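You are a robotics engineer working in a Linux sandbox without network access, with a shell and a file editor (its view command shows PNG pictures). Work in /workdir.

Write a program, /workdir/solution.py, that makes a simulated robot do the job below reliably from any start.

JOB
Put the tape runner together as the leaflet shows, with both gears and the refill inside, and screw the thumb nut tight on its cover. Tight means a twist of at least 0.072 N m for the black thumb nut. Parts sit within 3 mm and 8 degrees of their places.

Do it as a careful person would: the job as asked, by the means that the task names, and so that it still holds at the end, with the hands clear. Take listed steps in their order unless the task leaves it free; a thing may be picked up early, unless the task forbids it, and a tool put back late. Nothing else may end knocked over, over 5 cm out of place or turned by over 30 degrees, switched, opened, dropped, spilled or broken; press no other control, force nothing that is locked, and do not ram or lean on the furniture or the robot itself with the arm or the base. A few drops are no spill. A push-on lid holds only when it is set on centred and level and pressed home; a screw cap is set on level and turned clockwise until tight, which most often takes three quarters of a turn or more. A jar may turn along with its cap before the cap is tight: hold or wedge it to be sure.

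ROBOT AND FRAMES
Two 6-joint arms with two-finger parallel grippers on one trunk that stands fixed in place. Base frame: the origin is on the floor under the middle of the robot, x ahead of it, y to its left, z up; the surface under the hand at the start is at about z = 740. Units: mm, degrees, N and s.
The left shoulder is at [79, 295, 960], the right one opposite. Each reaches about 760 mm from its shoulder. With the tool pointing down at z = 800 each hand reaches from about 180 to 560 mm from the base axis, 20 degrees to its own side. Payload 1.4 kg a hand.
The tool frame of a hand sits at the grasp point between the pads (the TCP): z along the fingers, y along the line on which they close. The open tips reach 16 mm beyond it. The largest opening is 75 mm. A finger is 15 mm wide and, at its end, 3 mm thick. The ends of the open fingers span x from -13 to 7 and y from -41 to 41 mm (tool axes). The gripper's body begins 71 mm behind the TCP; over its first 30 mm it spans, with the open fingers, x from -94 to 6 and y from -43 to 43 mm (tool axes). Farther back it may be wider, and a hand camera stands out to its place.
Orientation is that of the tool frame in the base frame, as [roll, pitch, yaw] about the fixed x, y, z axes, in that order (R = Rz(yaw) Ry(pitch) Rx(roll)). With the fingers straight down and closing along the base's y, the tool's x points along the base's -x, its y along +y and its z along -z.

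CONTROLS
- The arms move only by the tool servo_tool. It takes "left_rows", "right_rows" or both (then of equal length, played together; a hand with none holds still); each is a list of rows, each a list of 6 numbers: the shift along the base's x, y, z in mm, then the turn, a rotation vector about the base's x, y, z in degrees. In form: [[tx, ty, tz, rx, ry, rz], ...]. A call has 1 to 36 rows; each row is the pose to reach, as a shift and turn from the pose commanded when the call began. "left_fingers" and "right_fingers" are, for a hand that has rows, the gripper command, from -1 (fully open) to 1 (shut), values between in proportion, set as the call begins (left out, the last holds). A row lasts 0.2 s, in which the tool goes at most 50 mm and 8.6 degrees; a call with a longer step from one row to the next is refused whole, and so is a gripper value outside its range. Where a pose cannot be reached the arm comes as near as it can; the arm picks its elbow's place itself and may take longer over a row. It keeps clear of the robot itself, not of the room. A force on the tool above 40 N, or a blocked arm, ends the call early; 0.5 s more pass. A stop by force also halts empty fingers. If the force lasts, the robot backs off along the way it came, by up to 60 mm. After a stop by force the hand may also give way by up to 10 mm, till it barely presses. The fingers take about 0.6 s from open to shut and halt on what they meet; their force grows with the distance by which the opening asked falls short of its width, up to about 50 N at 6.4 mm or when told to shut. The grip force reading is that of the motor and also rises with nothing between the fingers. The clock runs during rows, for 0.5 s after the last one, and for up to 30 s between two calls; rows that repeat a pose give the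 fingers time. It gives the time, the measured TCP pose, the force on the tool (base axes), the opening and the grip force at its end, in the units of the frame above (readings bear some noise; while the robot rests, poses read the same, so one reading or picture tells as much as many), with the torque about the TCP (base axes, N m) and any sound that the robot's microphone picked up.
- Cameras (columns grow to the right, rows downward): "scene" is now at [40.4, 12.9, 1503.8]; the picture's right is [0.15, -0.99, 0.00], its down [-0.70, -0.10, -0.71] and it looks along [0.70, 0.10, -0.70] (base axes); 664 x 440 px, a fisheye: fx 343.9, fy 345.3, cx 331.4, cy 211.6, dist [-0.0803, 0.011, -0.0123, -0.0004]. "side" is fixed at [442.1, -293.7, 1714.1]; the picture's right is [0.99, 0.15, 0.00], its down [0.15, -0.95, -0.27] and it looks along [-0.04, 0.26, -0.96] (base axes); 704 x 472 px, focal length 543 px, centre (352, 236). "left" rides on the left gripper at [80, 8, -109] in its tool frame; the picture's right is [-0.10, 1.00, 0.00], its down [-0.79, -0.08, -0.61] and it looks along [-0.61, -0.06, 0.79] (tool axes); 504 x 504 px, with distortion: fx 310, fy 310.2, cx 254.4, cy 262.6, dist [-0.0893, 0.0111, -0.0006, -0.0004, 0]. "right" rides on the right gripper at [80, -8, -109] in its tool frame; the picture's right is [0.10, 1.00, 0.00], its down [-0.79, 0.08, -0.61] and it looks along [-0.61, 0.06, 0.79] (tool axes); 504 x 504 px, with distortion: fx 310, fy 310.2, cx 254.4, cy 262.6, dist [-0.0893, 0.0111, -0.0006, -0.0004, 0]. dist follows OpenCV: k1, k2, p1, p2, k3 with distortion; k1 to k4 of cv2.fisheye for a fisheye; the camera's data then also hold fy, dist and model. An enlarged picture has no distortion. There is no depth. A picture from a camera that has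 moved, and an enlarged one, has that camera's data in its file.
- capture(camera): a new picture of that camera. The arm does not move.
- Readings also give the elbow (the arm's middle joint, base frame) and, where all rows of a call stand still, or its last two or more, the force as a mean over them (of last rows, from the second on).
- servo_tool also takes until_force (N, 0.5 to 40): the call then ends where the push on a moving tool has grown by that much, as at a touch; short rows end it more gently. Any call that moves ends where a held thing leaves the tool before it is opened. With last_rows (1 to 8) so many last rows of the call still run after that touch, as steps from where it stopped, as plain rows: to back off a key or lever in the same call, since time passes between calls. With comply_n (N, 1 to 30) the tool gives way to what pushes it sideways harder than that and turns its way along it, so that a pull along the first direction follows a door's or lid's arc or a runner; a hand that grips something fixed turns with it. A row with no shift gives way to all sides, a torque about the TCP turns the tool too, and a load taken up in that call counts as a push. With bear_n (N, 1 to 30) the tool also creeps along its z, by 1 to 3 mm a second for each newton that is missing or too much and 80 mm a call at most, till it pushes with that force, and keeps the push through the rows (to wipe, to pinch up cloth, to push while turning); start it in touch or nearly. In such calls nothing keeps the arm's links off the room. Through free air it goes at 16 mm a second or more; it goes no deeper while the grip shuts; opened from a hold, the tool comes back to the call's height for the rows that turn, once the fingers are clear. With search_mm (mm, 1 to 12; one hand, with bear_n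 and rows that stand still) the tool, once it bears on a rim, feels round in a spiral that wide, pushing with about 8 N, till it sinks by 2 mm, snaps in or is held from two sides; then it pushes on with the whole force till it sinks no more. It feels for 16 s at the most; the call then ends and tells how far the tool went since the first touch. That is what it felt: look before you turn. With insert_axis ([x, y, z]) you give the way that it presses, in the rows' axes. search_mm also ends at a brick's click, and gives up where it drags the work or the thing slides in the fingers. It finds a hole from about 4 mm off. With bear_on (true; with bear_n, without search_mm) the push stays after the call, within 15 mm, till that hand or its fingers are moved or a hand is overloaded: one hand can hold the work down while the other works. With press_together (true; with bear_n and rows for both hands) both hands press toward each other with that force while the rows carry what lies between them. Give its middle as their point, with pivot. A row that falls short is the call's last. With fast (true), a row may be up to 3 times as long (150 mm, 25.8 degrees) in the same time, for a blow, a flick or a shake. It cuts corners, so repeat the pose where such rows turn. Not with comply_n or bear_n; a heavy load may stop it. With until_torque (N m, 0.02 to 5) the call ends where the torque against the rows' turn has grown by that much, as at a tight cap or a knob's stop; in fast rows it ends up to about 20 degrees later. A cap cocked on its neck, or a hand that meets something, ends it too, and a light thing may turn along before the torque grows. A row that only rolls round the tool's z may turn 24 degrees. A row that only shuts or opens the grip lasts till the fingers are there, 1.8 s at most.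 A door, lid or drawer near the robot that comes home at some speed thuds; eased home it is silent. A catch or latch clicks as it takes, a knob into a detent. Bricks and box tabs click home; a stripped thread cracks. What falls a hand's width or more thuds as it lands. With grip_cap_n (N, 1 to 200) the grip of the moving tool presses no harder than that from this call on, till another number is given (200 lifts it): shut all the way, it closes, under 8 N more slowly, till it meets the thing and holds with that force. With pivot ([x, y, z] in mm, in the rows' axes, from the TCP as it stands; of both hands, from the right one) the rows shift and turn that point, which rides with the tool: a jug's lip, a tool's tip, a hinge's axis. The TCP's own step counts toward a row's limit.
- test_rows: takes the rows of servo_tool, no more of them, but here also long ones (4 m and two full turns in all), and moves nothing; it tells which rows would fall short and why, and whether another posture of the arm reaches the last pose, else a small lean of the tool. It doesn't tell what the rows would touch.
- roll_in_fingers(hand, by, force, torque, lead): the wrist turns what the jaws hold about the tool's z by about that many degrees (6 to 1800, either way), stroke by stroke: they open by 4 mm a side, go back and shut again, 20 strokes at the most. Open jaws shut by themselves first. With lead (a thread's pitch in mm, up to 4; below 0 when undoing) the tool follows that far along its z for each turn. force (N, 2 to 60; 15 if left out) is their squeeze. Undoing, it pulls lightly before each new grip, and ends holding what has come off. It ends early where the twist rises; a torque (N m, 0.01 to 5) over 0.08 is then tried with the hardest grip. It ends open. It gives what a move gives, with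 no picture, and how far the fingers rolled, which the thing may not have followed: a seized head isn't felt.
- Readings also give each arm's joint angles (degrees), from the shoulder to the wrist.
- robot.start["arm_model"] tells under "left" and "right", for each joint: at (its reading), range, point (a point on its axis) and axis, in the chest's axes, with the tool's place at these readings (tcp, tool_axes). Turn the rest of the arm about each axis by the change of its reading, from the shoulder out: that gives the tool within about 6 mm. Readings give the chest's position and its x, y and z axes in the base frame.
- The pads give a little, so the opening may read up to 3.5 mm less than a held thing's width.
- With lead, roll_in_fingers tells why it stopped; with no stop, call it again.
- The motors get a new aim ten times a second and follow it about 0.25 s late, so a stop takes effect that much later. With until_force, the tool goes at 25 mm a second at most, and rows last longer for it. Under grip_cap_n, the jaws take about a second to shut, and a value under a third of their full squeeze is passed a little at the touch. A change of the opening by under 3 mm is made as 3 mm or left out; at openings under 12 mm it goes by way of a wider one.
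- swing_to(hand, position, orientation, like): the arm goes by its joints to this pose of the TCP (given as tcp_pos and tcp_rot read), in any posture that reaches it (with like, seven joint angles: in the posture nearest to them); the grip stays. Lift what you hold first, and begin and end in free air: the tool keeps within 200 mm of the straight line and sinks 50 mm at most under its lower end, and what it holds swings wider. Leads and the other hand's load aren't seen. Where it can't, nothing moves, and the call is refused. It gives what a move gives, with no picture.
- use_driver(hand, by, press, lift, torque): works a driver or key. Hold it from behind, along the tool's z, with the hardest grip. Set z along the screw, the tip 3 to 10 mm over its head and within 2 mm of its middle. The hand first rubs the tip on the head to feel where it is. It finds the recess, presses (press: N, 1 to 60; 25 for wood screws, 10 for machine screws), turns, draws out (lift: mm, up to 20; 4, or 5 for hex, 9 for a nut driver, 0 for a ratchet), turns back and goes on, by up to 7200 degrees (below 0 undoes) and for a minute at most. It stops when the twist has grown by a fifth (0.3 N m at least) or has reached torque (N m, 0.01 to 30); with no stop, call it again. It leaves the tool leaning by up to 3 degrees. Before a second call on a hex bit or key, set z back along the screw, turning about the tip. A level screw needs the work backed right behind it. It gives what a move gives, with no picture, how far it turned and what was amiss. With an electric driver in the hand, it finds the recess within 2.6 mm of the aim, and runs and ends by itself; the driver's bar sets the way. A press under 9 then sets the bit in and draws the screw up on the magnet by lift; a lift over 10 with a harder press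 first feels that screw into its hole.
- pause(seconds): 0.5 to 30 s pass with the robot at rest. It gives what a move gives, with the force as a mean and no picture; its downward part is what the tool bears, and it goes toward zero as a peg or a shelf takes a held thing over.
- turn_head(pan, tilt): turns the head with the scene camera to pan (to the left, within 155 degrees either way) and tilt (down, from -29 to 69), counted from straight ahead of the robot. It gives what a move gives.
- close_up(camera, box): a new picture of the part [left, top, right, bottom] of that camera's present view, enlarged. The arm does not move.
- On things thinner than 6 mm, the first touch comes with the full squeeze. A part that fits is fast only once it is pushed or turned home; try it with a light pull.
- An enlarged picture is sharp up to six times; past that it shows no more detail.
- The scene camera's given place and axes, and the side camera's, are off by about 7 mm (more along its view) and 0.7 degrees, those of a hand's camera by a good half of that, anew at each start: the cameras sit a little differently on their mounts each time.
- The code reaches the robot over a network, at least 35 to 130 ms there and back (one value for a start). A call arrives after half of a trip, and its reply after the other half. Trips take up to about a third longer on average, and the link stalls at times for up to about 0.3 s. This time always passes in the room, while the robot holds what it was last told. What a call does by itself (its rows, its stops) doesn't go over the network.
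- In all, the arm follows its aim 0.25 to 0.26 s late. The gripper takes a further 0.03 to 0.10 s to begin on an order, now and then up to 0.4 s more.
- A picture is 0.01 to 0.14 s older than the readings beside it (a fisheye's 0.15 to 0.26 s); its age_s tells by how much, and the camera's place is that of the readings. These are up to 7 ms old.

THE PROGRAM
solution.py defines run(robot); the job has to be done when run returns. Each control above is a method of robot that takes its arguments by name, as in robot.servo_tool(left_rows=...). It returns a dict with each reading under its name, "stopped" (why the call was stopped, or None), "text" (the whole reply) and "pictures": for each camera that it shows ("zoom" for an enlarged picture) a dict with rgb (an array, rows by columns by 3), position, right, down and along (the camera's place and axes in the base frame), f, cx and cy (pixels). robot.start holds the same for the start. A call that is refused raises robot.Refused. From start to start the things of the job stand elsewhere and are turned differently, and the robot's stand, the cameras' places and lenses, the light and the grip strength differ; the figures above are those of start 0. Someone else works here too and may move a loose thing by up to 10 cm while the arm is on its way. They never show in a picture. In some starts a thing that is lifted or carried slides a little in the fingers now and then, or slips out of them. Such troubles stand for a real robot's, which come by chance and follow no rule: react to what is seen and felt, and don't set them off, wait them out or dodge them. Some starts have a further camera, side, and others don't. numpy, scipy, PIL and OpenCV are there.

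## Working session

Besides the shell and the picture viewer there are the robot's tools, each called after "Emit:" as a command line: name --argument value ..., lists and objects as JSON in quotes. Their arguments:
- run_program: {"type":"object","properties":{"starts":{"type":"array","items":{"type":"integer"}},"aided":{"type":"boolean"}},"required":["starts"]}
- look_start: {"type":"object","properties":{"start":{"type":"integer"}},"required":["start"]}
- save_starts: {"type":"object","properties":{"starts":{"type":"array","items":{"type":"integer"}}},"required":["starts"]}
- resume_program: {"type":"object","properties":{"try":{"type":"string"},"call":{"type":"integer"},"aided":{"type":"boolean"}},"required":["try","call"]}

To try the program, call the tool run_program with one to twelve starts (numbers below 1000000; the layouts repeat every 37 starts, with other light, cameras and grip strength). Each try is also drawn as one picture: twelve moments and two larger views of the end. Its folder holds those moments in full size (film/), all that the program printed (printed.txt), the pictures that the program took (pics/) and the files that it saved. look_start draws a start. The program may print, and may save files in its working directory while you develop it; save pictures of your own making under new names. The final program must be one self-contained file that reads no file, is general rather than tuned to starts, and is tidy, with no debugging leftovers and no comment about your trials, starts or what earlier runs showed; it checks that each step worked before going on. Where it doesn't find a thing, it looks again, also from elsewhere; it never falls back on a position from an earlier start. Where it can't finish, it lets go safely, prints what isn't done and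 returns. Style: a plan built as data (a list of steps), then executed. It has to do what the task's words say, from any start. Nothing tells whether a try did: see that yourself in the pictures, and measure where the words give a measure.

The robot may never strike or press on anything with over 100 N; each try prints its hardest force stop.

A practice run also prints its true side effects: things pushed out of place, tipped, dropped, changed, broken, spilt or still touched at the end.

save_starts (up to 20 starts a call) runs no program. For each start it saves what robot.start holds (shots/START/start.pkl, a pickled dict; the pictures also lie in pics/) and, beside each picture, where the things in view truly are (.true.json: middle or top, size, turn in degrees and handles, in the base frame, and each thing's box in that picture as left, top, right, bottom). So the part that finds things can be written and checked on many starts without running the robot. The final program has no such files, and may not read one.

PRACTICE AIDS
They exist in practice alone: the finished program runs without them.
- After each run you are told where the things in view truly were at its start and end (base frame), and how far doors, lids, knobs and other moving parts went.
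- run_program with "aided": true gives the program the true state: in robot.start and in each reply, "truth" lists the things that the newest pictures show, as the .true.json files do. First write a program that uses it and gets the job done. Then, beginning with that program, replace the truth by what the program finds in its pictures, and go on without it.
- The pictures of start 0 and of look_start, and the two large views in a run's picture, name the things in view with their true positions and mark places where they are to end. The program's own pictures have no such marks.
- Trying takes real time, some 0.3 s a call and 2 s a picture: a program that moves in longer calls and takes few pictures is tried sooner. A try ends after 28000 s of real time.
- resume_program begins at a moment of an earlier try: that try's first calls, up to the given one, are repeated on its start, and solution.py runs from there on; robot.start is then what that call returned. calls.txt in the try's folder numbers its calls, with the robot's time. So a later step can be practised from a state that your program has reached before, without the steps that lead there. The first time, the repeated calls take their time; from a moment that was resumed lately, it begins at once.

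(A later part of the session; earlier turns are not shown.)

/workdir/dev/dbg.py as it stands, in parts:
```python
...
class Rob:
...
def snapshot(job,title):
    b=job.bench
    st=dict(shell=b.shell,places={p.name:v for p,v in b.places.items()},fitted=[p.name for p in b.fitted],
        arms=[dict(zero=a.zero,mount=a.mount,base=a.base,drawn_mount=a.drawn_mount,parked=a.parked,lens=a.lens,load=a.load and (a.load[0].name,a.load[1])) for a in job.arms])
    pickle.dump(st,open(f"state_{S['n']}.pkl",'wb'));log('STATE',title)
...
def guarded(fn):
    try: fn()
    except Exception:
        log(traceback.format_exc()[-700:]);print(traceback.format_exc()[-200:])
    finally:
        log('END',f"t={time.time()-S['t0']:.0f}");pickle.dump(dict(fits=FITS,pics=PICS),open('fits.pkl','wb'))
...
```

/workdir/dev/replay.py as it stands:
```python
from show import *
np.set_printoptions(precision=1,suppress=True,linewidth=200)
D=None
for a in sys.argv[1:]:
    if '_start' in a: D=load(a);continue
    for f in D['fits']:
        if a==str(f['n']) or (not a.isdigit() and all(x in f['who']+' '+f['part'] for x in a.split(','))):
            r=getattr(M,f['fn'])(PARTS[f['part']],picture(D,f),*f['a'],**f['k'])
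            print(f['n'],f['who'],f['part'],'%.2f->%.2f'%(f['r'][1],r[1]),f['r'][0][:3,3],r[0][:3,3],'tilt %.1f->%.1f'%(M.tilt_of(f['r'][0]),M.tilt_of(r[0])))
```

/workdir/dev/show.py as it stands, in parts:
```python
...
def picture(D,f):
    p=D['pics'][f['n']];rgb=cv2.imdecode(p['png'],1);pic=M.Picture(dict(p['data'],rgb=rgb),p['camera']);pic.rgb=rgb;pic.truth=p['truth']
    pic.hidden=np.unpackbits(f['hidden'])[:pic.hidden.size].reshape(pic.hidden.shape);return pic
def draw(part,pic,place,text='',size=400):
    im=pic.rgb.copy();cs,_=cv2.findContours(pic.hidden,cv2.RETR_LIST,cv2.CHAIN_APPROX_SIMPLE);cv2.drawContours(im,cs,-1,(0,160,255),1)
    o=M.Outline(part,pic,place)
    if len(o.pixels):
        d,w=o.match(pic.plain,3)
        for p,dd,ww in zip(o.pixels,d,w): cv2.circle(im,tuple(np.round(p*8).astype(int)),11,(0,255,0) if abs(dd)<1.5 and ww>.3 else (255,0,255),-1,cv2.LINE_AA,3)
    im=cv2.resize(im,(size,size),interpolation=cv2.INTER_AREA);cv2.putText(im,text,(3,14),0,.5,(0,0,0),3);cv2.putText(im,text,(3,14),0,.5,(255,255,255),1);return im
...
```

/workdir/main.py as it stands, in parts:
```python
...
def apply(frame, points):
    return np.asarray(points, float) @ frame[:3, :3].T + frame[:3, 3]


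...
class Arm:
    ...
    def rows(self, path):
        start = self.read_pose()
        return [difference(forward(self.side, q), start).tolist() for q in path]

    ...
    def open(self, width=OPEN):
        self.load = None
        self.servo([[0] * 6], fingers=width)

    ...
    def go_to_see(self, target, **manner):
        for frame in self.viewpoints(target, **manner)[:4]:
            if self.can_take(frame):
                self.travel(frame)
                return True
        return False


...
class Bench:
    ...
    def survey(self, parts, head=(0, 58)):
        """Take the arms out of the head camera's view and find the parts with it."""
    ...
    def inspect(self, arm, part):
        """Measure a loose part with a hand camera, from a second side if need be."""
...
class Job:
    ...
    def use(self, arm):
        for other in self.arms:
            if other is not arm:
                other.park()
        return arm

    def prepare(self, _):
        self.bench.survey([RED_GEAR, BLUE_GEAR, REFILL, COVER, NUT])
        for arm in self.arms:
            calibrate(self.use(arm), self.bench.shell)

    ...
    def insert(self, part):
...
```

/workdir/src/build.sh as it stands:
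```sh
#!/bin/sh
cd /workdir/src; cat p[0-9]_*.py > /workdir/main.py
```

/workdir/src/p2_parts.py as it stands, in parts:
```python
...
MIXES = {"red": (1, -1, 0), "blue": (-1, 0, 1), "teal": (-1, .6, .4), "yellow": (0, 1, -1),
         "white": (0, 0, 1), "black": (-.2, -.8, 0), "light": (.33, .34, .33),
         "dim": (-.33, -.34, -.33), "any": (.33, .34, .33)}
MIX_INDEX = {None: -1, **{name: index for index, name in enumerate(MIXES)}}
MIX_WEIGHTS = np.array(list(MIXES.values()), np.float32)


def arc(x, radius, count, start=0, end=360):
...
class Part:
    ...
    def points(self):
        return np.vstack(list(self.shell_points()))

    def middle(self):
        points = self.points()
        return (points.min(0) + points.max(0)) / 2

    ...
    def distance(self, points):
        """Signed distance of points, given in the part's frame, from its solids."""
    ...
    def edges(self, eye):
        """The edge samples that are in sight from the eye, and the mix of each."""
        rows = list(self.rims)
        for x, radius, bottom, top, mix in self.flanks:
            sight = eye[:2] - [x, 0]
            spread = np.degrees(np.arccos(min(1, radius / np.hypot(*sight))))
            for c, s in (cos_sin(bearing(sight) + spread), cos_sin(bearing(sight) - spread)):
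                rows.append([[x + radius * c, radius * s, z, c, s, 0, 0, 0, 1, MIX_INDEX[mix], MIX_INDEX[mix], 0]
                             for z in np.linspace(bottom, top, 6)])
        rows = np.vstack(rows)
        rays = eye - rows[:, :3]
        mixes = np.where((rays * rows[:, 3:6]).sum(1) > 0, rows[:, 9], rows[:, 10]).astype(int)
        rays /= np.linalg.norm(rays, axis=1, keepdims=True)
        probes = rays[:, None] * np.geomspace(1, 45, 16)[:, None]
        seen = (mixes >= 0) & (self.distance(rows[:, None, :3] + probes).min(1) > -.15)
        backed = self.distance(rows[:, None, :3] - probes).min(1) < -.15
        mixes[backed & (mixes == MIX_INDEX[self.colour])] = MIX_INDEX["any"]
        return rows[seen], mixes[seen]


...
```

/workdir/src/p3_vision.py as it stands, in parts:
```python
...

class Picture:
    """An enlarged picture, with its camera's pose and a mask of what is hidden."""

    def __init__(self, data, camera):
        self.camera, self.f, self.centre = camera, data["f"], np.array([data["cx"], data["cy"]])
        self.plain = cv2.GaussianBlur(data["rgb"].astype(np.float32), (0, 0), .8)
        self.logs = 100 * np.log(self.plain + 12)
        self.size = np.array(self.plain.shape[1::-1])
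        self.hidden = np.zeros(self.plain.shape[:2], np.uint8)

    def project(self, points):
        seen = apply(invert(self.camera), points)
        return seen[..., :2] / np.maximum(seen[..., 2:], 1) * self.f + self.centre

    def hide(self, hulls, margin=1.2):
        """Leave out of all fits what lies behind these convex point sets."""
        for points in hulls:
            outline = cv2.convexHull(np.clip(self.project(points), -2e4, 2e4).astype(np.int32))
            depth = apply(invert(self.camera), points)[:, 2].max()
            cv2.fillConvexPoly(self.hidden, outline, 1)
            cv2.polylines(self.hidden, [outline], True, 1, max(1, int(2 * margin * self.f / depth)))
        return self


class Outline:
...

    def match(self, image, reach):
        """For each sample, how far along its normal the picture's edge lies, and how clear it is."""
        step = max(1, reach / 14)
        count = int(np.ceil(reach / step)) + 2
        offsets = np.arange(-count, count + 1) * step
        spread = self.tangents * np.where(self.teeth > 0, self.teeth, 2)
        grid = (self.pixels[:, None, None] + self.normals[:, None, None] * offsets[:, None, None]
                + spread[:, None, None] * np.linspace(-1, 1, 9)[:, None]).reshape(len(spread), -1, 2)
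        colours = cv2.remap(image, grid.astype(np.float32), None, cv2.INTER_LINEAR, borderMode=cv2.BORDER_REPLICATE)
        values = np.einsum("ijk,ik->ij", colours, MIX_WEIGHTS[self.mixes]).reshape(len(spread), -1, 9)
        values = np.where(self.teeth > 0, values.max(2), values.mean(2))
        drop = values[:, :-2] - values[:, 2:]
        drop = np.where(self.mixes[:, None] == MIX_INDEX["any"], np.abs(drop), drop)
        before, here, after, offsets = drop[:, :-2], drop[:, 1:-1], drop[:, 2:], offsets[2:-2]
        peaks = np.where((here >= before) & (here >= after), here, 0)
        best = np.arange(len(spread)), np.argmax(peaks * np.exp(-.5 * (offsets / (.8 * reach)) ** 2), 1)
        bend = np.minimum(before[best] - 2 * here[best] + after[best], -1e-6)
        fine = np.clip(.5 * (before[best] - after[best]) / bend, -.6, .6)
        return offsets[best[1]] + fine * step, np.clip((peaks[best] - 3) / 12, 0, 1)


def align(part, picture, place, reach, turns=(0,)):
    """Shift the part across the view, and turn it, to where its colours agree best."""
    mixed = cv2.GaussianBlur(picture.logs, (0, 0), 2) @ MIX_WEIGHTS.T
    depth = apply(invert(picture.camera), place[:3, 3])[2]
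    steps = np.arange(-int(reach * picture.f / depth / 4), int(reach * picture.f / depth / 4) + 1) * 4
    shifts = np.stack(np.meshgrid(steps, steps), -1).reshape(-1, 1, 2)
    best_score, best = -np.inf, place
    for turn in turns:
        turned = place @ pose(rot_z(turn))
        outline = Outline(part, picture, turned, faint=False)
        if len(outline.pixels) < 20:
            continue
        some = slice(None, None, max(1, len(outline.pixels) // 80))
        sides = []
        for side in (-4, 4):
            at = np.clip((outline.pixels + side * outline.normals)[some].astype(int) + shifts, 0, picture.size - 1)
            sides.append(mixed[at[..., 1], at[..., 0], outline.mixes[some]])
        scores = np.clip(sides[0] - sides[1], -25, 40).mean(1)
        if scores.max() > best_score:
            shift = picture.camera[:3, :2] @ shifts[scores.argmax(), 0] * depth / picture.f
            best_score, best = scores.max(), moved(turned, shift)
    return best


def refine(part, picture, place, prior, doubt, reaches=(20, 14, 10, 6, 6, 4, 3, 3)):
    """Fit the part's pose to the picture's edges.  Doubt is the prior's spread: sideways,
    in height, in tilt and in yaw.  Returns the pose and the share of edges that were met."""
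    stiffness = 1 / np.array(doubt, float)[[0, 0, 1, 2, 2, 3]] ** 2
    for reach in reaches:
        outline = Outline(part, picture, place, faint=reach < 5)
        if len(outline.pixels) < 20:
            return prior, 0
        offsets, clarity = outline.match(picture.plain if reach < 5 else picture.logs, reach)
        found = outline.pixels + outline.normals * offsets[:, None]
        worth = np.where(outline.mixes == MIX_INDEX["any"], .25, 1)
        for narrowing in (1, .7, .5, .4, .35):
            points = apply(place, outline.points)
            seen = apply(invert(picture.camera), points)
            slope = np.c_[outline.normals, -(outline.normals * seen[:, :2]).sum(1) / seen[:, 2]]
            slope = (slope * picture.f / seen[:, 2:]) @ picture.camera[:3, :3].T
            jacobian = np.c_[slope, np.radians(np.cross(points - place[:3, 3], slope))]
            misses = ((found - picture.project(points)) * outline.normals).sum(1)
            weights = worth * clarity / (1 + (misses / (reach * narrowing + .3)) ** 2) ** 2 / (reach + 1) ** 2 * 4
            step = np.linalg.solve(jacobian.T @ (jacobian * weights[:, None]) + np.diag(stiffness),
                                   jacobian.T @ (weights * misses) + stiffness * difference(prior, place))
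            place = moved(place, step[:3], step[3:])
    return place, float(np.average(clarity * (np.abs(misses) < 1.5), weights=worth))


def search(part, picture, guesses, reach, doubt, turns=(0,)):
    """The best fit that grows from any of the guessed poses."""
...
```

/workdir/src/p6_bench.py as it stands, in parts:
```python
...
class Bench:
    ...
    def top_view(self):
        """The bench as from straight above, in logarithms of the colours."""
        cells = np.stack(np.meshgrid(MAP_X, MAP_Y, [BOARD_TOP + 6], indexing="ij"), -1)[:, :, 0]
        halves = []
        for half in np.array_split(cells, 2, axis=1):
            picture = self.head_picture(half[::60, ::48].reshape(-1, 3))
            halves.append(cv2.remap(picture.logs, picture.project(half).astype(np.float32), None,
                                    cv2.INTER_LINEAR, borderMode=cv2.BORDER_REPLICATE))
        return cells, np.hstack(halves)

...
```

View /workdir/v/f.png

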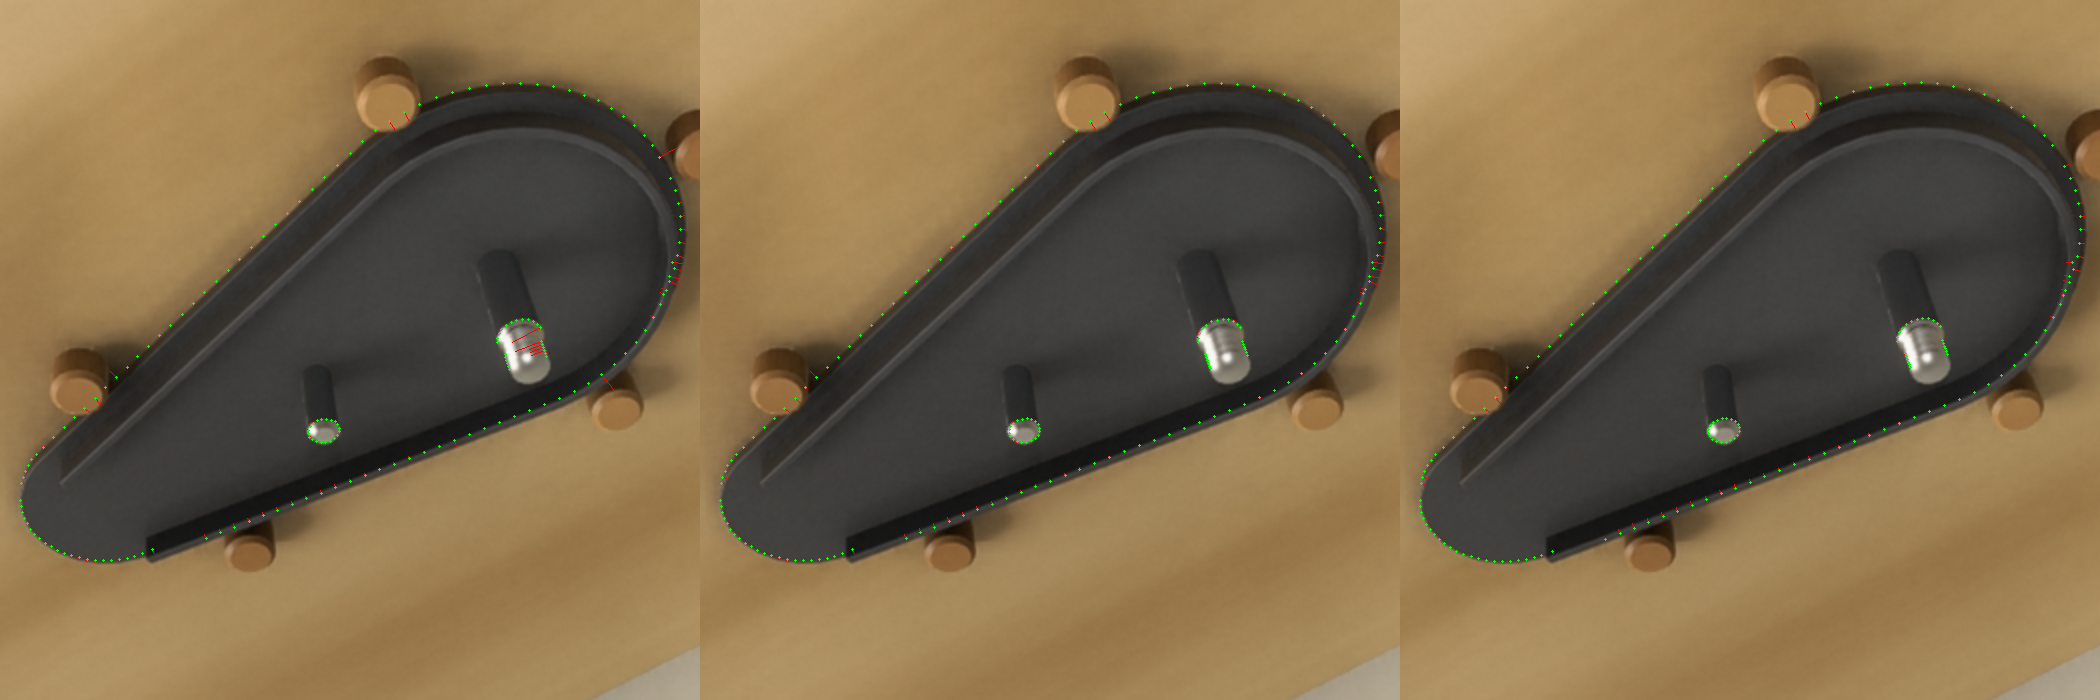

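```bash
cd /workdir/src; cat > ed.py <<'E'
def sub(f,a,b):
    f='/workdir/src/'+f;s=open(f).read();assert s.count(a)==1,(f,a,s.count(a));open(f,'w').write(s.replace(a,b))
E
python - <<'E'
from ed import sub
sub('p2_parts.py','''MIX_WEIGHTS = np.array(list(MIXES.values()), np.float32)
''','''MIX_WEIGHTS = np.array(list(MIXES.values()), np.float32)
IS_HUE = np.abs(MIX_WEIGHTS.sum(1)) < .1
''')
sub('p2_parts.py','np.geomspace(1, 45, 16)','np.geomspace(1, 40, 28)')
sub('p2_parts.py','backed = self.distance(rows[:, None, :3] - probes).min(1) < -.15','backed = self.distance(rows[:, None, :3] - probes).min(1) < -.1')
sub('p3_vision.py','''class Picture:''','''def logarithm(colours):
    """Colours on a scale where differences between channels do not depend on the light."""
    return 100 * np.log(colours + 12)


class Picture:''')
sub('p3_vision.py','''        self.logs = 100 * np.log(self.plain + 12)
''','')
sub('p3_vision.py','def match(self, image, reach):','def match(self, reach, by_hue=False):')
sub('p3_vision.py','''        colours = cv2.remap(image, grid.astype(np.float32), None, cv2.INTER_LINEAR, borderMode=cv2.BORDER_REPLICATE)
''','''        colours = self.picture.sample(grid)
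        if by_hue:
            colours = np.where(IS_HUE[self.mixes, None, None], logarithm(colours), colours)
''')
sub('p3_vision.py','''    def hide(self''','''    def sample(self, grid):
        return cv2.remap(self.plain, grid.astype(np.float32), None, cv2.INTER_LINEAR, borderMode=cv2.BORDER_REPLICATE)

    def hide(self''')
sub('p3_vision.py','''    mixed = cv2.GaussianBlur(picture.logs, (0, 0), 2) @ MIX_WEIGHTS.T
''','''    soft = cv2.GaussianBlur(picture.plain, (0, 0), 2)
    mixed = np.where(IS_HUE, logarithm(soft) @ MIX_WEIGHTS.T, soft @ MIX_WEIGHTS.T)
''')
sub('p3_vision.py','outline.match(picture.plain if reach < 5 else picture.logs, reach)','outline.match(reach, by_hue=reach >= 5)')
sub('p6_bench.py','''            halves.append(cv2.remap(picture.logs, picture.project(half).astype(np.float32), None,
                                    cv2.INTER_LINEAR, borderMode=cv2.BORDER_REPLICATE))
''','''            halves.append(logarithm(picture.sample(picture.project(half))))
''')
E
./build.sh; cd ../dev; sed -i 's/o.match(pic.plain,3)/o.match(3)/' show.py; time python replay.py 010_start38 calibrate sight_ is_seated | cut -c1-120
```

```text
25 calibrate shell 0.89->0.91 [429.9 102.1 759.5] [429.9 102.1 759.6] tilt 2.1->2.1
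29 calibrate shell 0.72->0.89 [437.3 111.  749.6] [437.3 111.  749.5] tilt 1.6->1.6
32 calibrate shell 0.82->0.92 [433.8 110.8 748.1] [433.7 110.9 748.2] tilt 0.7->0.7
35 calibrate shell 0.80->0.87 [436.6 114.8 748. ] [436.5 114.9 748.2] tilt 0.4->0.4
40 calibrate shell 0.90->0.93 [435.5 113.6 748.9] [435.6 113.6 748.9] tilt 0.5->0.3
43 calibrate shell 0.79->0.88 [434.7 112.2 749. ] [434.7 112.2 749. ] tilt 0.2->0.3
47 calibrate shell 0.79->0.88 [435.6 113.  748.7] [435.5 113.  748.8] tilt 0.1->0.1
52 calibrate shell 0.80->0.86 [428.3  95.1 745.9] [428.1  94.9 745.9] tilt 1.6->2.2
55 calibrate shell 0.86->0.91 [435.2 113.9 750.4] [435.1 114.  750.6] tilt 0.6->0.6
58 calibrate shell 0.72->0.90 [437.9 114.2 745.8] [437.1 111.5 749.2] tilt 2.3->0.5
61 calibrate shell 0.75->0.82 [439.7 111.6 750.6] [439.7 111.5 750.6] tilt 1.0->1.0
66 calibrate shell 0.65->0.86 [437.3 113.4 746. ] [436.6 111.4 749.3] tilt 2.0->0.3
69 calibrate shell 0.66->0.85 [437.7 111.3 751.1] [437.7 111.3 751.1] tilt 0.7->0.6
73 calibrate shell 0.72->0.84 [435.8 111.3 749.4] [435.8 111.3 749.5] tilt 0.2->0.1
76 calibrate shell 0.80->0.88 [436.9 111.  749.4] [436.9 111.  749.4] tilt 0.3->0.2
79 calibrate shell 0.73->0.85 [435.3 113.3 749.4] [435.3 113.4 749.3] tilt 0.3->0.3
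82 calibrate shell 0.83->0.89 [434.1 113.5 748.7] [434.  113.5 748.9] tilt 0.2->0.2
86 calibrate shell 0.77->0.90 [436.2 111.3 749.2] [436.2 111.3 749.1] tilt 0.2->0.3
103 sight_load red gear 0.79->0.80 [360.5 151.6 786.1] [360.5 151.6 786.1] tilt 0.8->0.7
106 sight_shell shell 0.83->0.84 [434.5 112.6 748.2] [434.5 112.7 748.2] tilt 0.2->0.2
109 sight_load red gear 0.92->0.96 [435.  113.1 783.5] [435.  113.1 783.5] tilt 0.1->0.1
110 sight_shell shell 0.29->0.74 [434.6 113.2 747.8] [435.4 114.3 747.9] tilt 0.2->0.2
166 is_seated red gear 0.68->0.63 [435.8 112.8 753.5] [435.8 112.4 753.9] tilt 0.3->4.2
real	0m6.084s
user	0m6.043s
sys	0m0.231s
```

```bash
cd /workdir; cat > solution.py <<'E'
import sys; sys.path.insert(0,'/workdir/dev')
from dbg import *
def go(robot):
    job=M.Job(Rob(robot));job.prepare(M.SHELL);b=job.bench;snapshot(job,'cal')
    for part in (M.RED_GEAR,M.NUT,M.BLUE_GEAR,M.REFILL,M.COVER):
        arm=job.use(max(job.arms,key=lambda a:a.side*b.places[part][1,3]))
        try: b.inspect(arm,part)
        except M.Trouble:
            b.survey([part]);b.inspect(arm,part)
        for manner in (dict(spin=-70,clearance=30),dict(lean=25,clearance=30),dict(spin=70,clearance=30),dict(lean=0,clearance=30)):
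            P=b.places[part]
            if arm.go_to_see(M.apply(P,part.middle()),**manner):
                pic=arm.picture(M.apply(P,part.points()),6);M.search(part,pic,[P],6,(10,10,10,10))
def run(robot): guarded(lambda:go(robot))
E
```

```text
(no output)
```

Emit:
run_program --starts '[39,45,53]' --aided true

```text
start 39: the program ran to its end; ended at 161 s after 136 calls; force stops 0; side effects: none; picture: runs/011_start39/film.png
truly, at the start (base frame, mm): large red gear middle [361.0, -93.0, 756.0], turned -50.0 degrees; small blue gear middle [241.0, -42.0, 747.0], turned -9.0 degrees; tape refill middle [494.0, 204.0, 754.0], turned 169.0 degrees; teal runner cover middle [517.0, -174.0, 758.0], turned -59.0 degrees; black thumb nut middle [309.0, 18.0, 754.0], turned -23.0 degrees; runner parts board middle [395.0, -20.0, 747.0], turned -90.0 degrees; grey runner shell middle [430.0, -24.0, 762.0], turned -90.0 degrees; tape runner leaflet middle [734.0, -8.0, 873.0], turned -104.0 degrees
truly, at the end (base frame, mm): large red gear middle [361.0, -93.0, 756.0], turned -50.0 degrees; small blue gear middle [241.0, -42.0, 747.0], turned -9.0 degrees; tape refill middle [494.0, 204.0, 754.0], turned 169.0 degrees; teal runner cover middle [517.0, -174.0, 758.0], turned -59.0 degrees; black thumb nut middle [309.0, 18.0, 754.0], turned -23.0 degrees; runner parts board middle [395.0, -20.0, 747.0], turned -90.0 degrees; grey runner shell middle [430.0, -24.0, 762.0], turned -90.0 degrees
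 <lambda>
    arm=job.use(max(job.arms,key=lambda a:a.side*b.places[part][1,3]))
                                                 ~~~~~~~~~~~~~~^^^^^
TypeError: 'NoneType' object is not subscriptable

start 45: the program ran to its end; ended at 218 s after 171 calls; force stops 0; side effects: none; picture: runs/011_start45/film.png
truly, at the start (base frame, mm): large red gear middle [260.0, -14.0, 756.0], turned 30.0 degrees; small blue gear middle [229.0, -134.0, 756.0], turned -73.0 degrees; tape refill middle [437.0, 314.0, 754.0], turned -15.0 degrees; teal runner cover middle [459.0, -43.0, 758.0], turned -4.0 degrees; black thumb nut middle [306.0, 131.0, 754.0], turned 25.0 degrees; runner parts board middle [345.0, 80.0, 747.0], turned -90.0 degrees; grey runner shell middle [380.0, 76.0, 762.0], turned -90.0 degrees; tape runner leaflet middle [656.0, 148.0, 873.0], turned -90.0 degrees; foam sticker f middle [490.0, -423.0, 754.0], turned -90.0 degrees
truly, at the end (base frame, mm): large red gear middle [260.0, -14.0, 756.0], turned 30.0 degrees; small blue gear middle [229.0, -134.0, 756.0], turned -73.0 degrees; tape refill middle [437.0, 314.0, 754.0], turned -15.0 degrees; teal runner cover middle [459.0, -43.0, 758.0], turned -4.0 degrees; black thumb nut middle [306.0, 131.0, 754.0], turned 25.0 degrees; grey runner shell middle [380.0, 76.0, 762.0], turned -90.0 degrees; runner parts board middle [345.0, 80.0, 747.0], turned -90.0 degrees; tape runner leaflet middle [656.0, 148.0, 873.0], turned -90.0 degrees; foam sticker f middle [490.0, -423.0, 754.0], turned -90.0 degrees; foam sticker p middle [568.0, -423.0, 754.0], turned -90.0 degrees; foam sticker r middle [646.0, -423.0, 754.0], turned -90.0 degrees; red foam heart middle [487.0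, -489.0, 754.0], turned -90.0 degrees

start 53: the program ran to its end; ended at 165 s after 135 calls; force stops 0; side effects: none; picture: runs/011_start53/film.png
truly, at the start (base frame, mm): large red gear middle [306.0, 28.0, 756.0], turned -20.0 degrees; small blue gear middle [223.0, -104.0, 756.0], turned 63.0 degrees; tape refill middle [394.0, 209.0, 754.0], turned 153.0 degrees; teal runner cover middle [457.0, -55.0, 758.0], turned 98.0 degrees; black thumb nut middle [263.0, 130.0, 754.0], turned -49.0 degrees; runner parts board middle [345.0, 80.0, 747.0], turned -90.0 degrees; grey runner shell middle [380.0, 76.0, 762.0], turned -90.0 degrees; tape runner leaflet middle [651.0, 34.0, 873.0], turned -92.0 degrees; foam sticker f middle [490.0, -423.0, 754.0], turned -90.0 degrees
truly, at the end (base frame, mm): large red gear middle [306.0, 28.0, 756.0], turned -20.0 degrees; small blue gear middle [223.0, -104.0, 756.0], turned 63.0 degrees; tape refill middle [394.0, 209.0, 754.0], turned 153.0 degrees; teal runner cover middle [457.0, -55.0, 758.0], turned 98.0 degrees; black thumb nut middle [263.0, 130.0, 754.0], turned -49.0 degrees; runner parts board middle [345.0, 80.0, 747.0], turned -90.0 degrees; grey runner shell middle [380.0, 76.0, 762.0], turned -90.0 degrees; tape runner leaflet middle [651.0, 34.0, 873.0], turned -92.0 degrees
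 <lambda>
    arm=job.use(max(job.arms,key=lambda a:a.side*b.places[part][1,3]))
                                                 ~~~~~~~~~~~~~~^^^^^
TypeError: 'NoneType' object is not subscriptable
```

```bash
cd /workdir; ls; ls src dev; wc -l src/*.py; cat src/build.sh; cat solution.py; ls tries 2>/dev/null | tail -20
```

```text
__pycache__
dev
kin0.py
main.py
mont.py
pics
runs
sheet.py
shots
solution.py
src
start0
summ.py
v
dev:
__pycache__
a10.py
a7.py
a7b.py
a7c.py
a7d.py
a7e.py
a7f.py
a8.py
a9.py
base.py
dbg.py
geo.py
geo_shell.py
models.py
replay.py
show.py
t1.py
vis.py

src:
build.sh
ed.py
p1_geometry.py
p2_parts.py
p3_vision.py
p4_arm.py
p5_calibration.py
p6_bench.py
p7_planning.py
p8_job.py
p9_run.py
    2 src/ed.py
   77 src/p1_geometry.py
  158 src/p2_parts.py
  196 src/p3_vision.py
  263 src/p4_arm.py
   66 src/p5_calibration.py
  148 src/p6_bench.py
  110 src/p7_planning.py
  156 src/p8_job.py
   13 src/p9_run.py
 1189 total
#!/bin/sh
cd /workdir/src; cat p[0-9]_*.py > /workdir/main.py
import sys; sys.path.insert(0,'/workdir/dev')
from dbg import *
def go(robot):
    job=M.Job(Rob(robot));job.prepare(M.SHELL);b=job.bench;snapshot(job,'cal')
    for part in (M.RED_GEAR,M.NUT,M.BLUE_GEAR,M.REFILL,M.COVER):
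        arm=job.use(max(job.arms,key=lambda a:a.side*b.places[part][1,3]))
        try: b.inspect(arm,part)
        except M.Trouble:
            b.survey([part]);b.inspect(arm,part)
        for manner in (dict(spin=-70,clearance=30),dict(lean=25,clearance=30),dict(spin=70,clearance=30),dict(lean=0,clearance=30)):
            P=b.places[part]
            if arm.go_to_see(M.apply(P,part.middle()),**manner):
                pic=arm.picture(M.apply(P,part.points()),6);M.search(part,pic,[P],6,(10,10,10,10))
def run(robot): guarded(lambda:go(robot))
```

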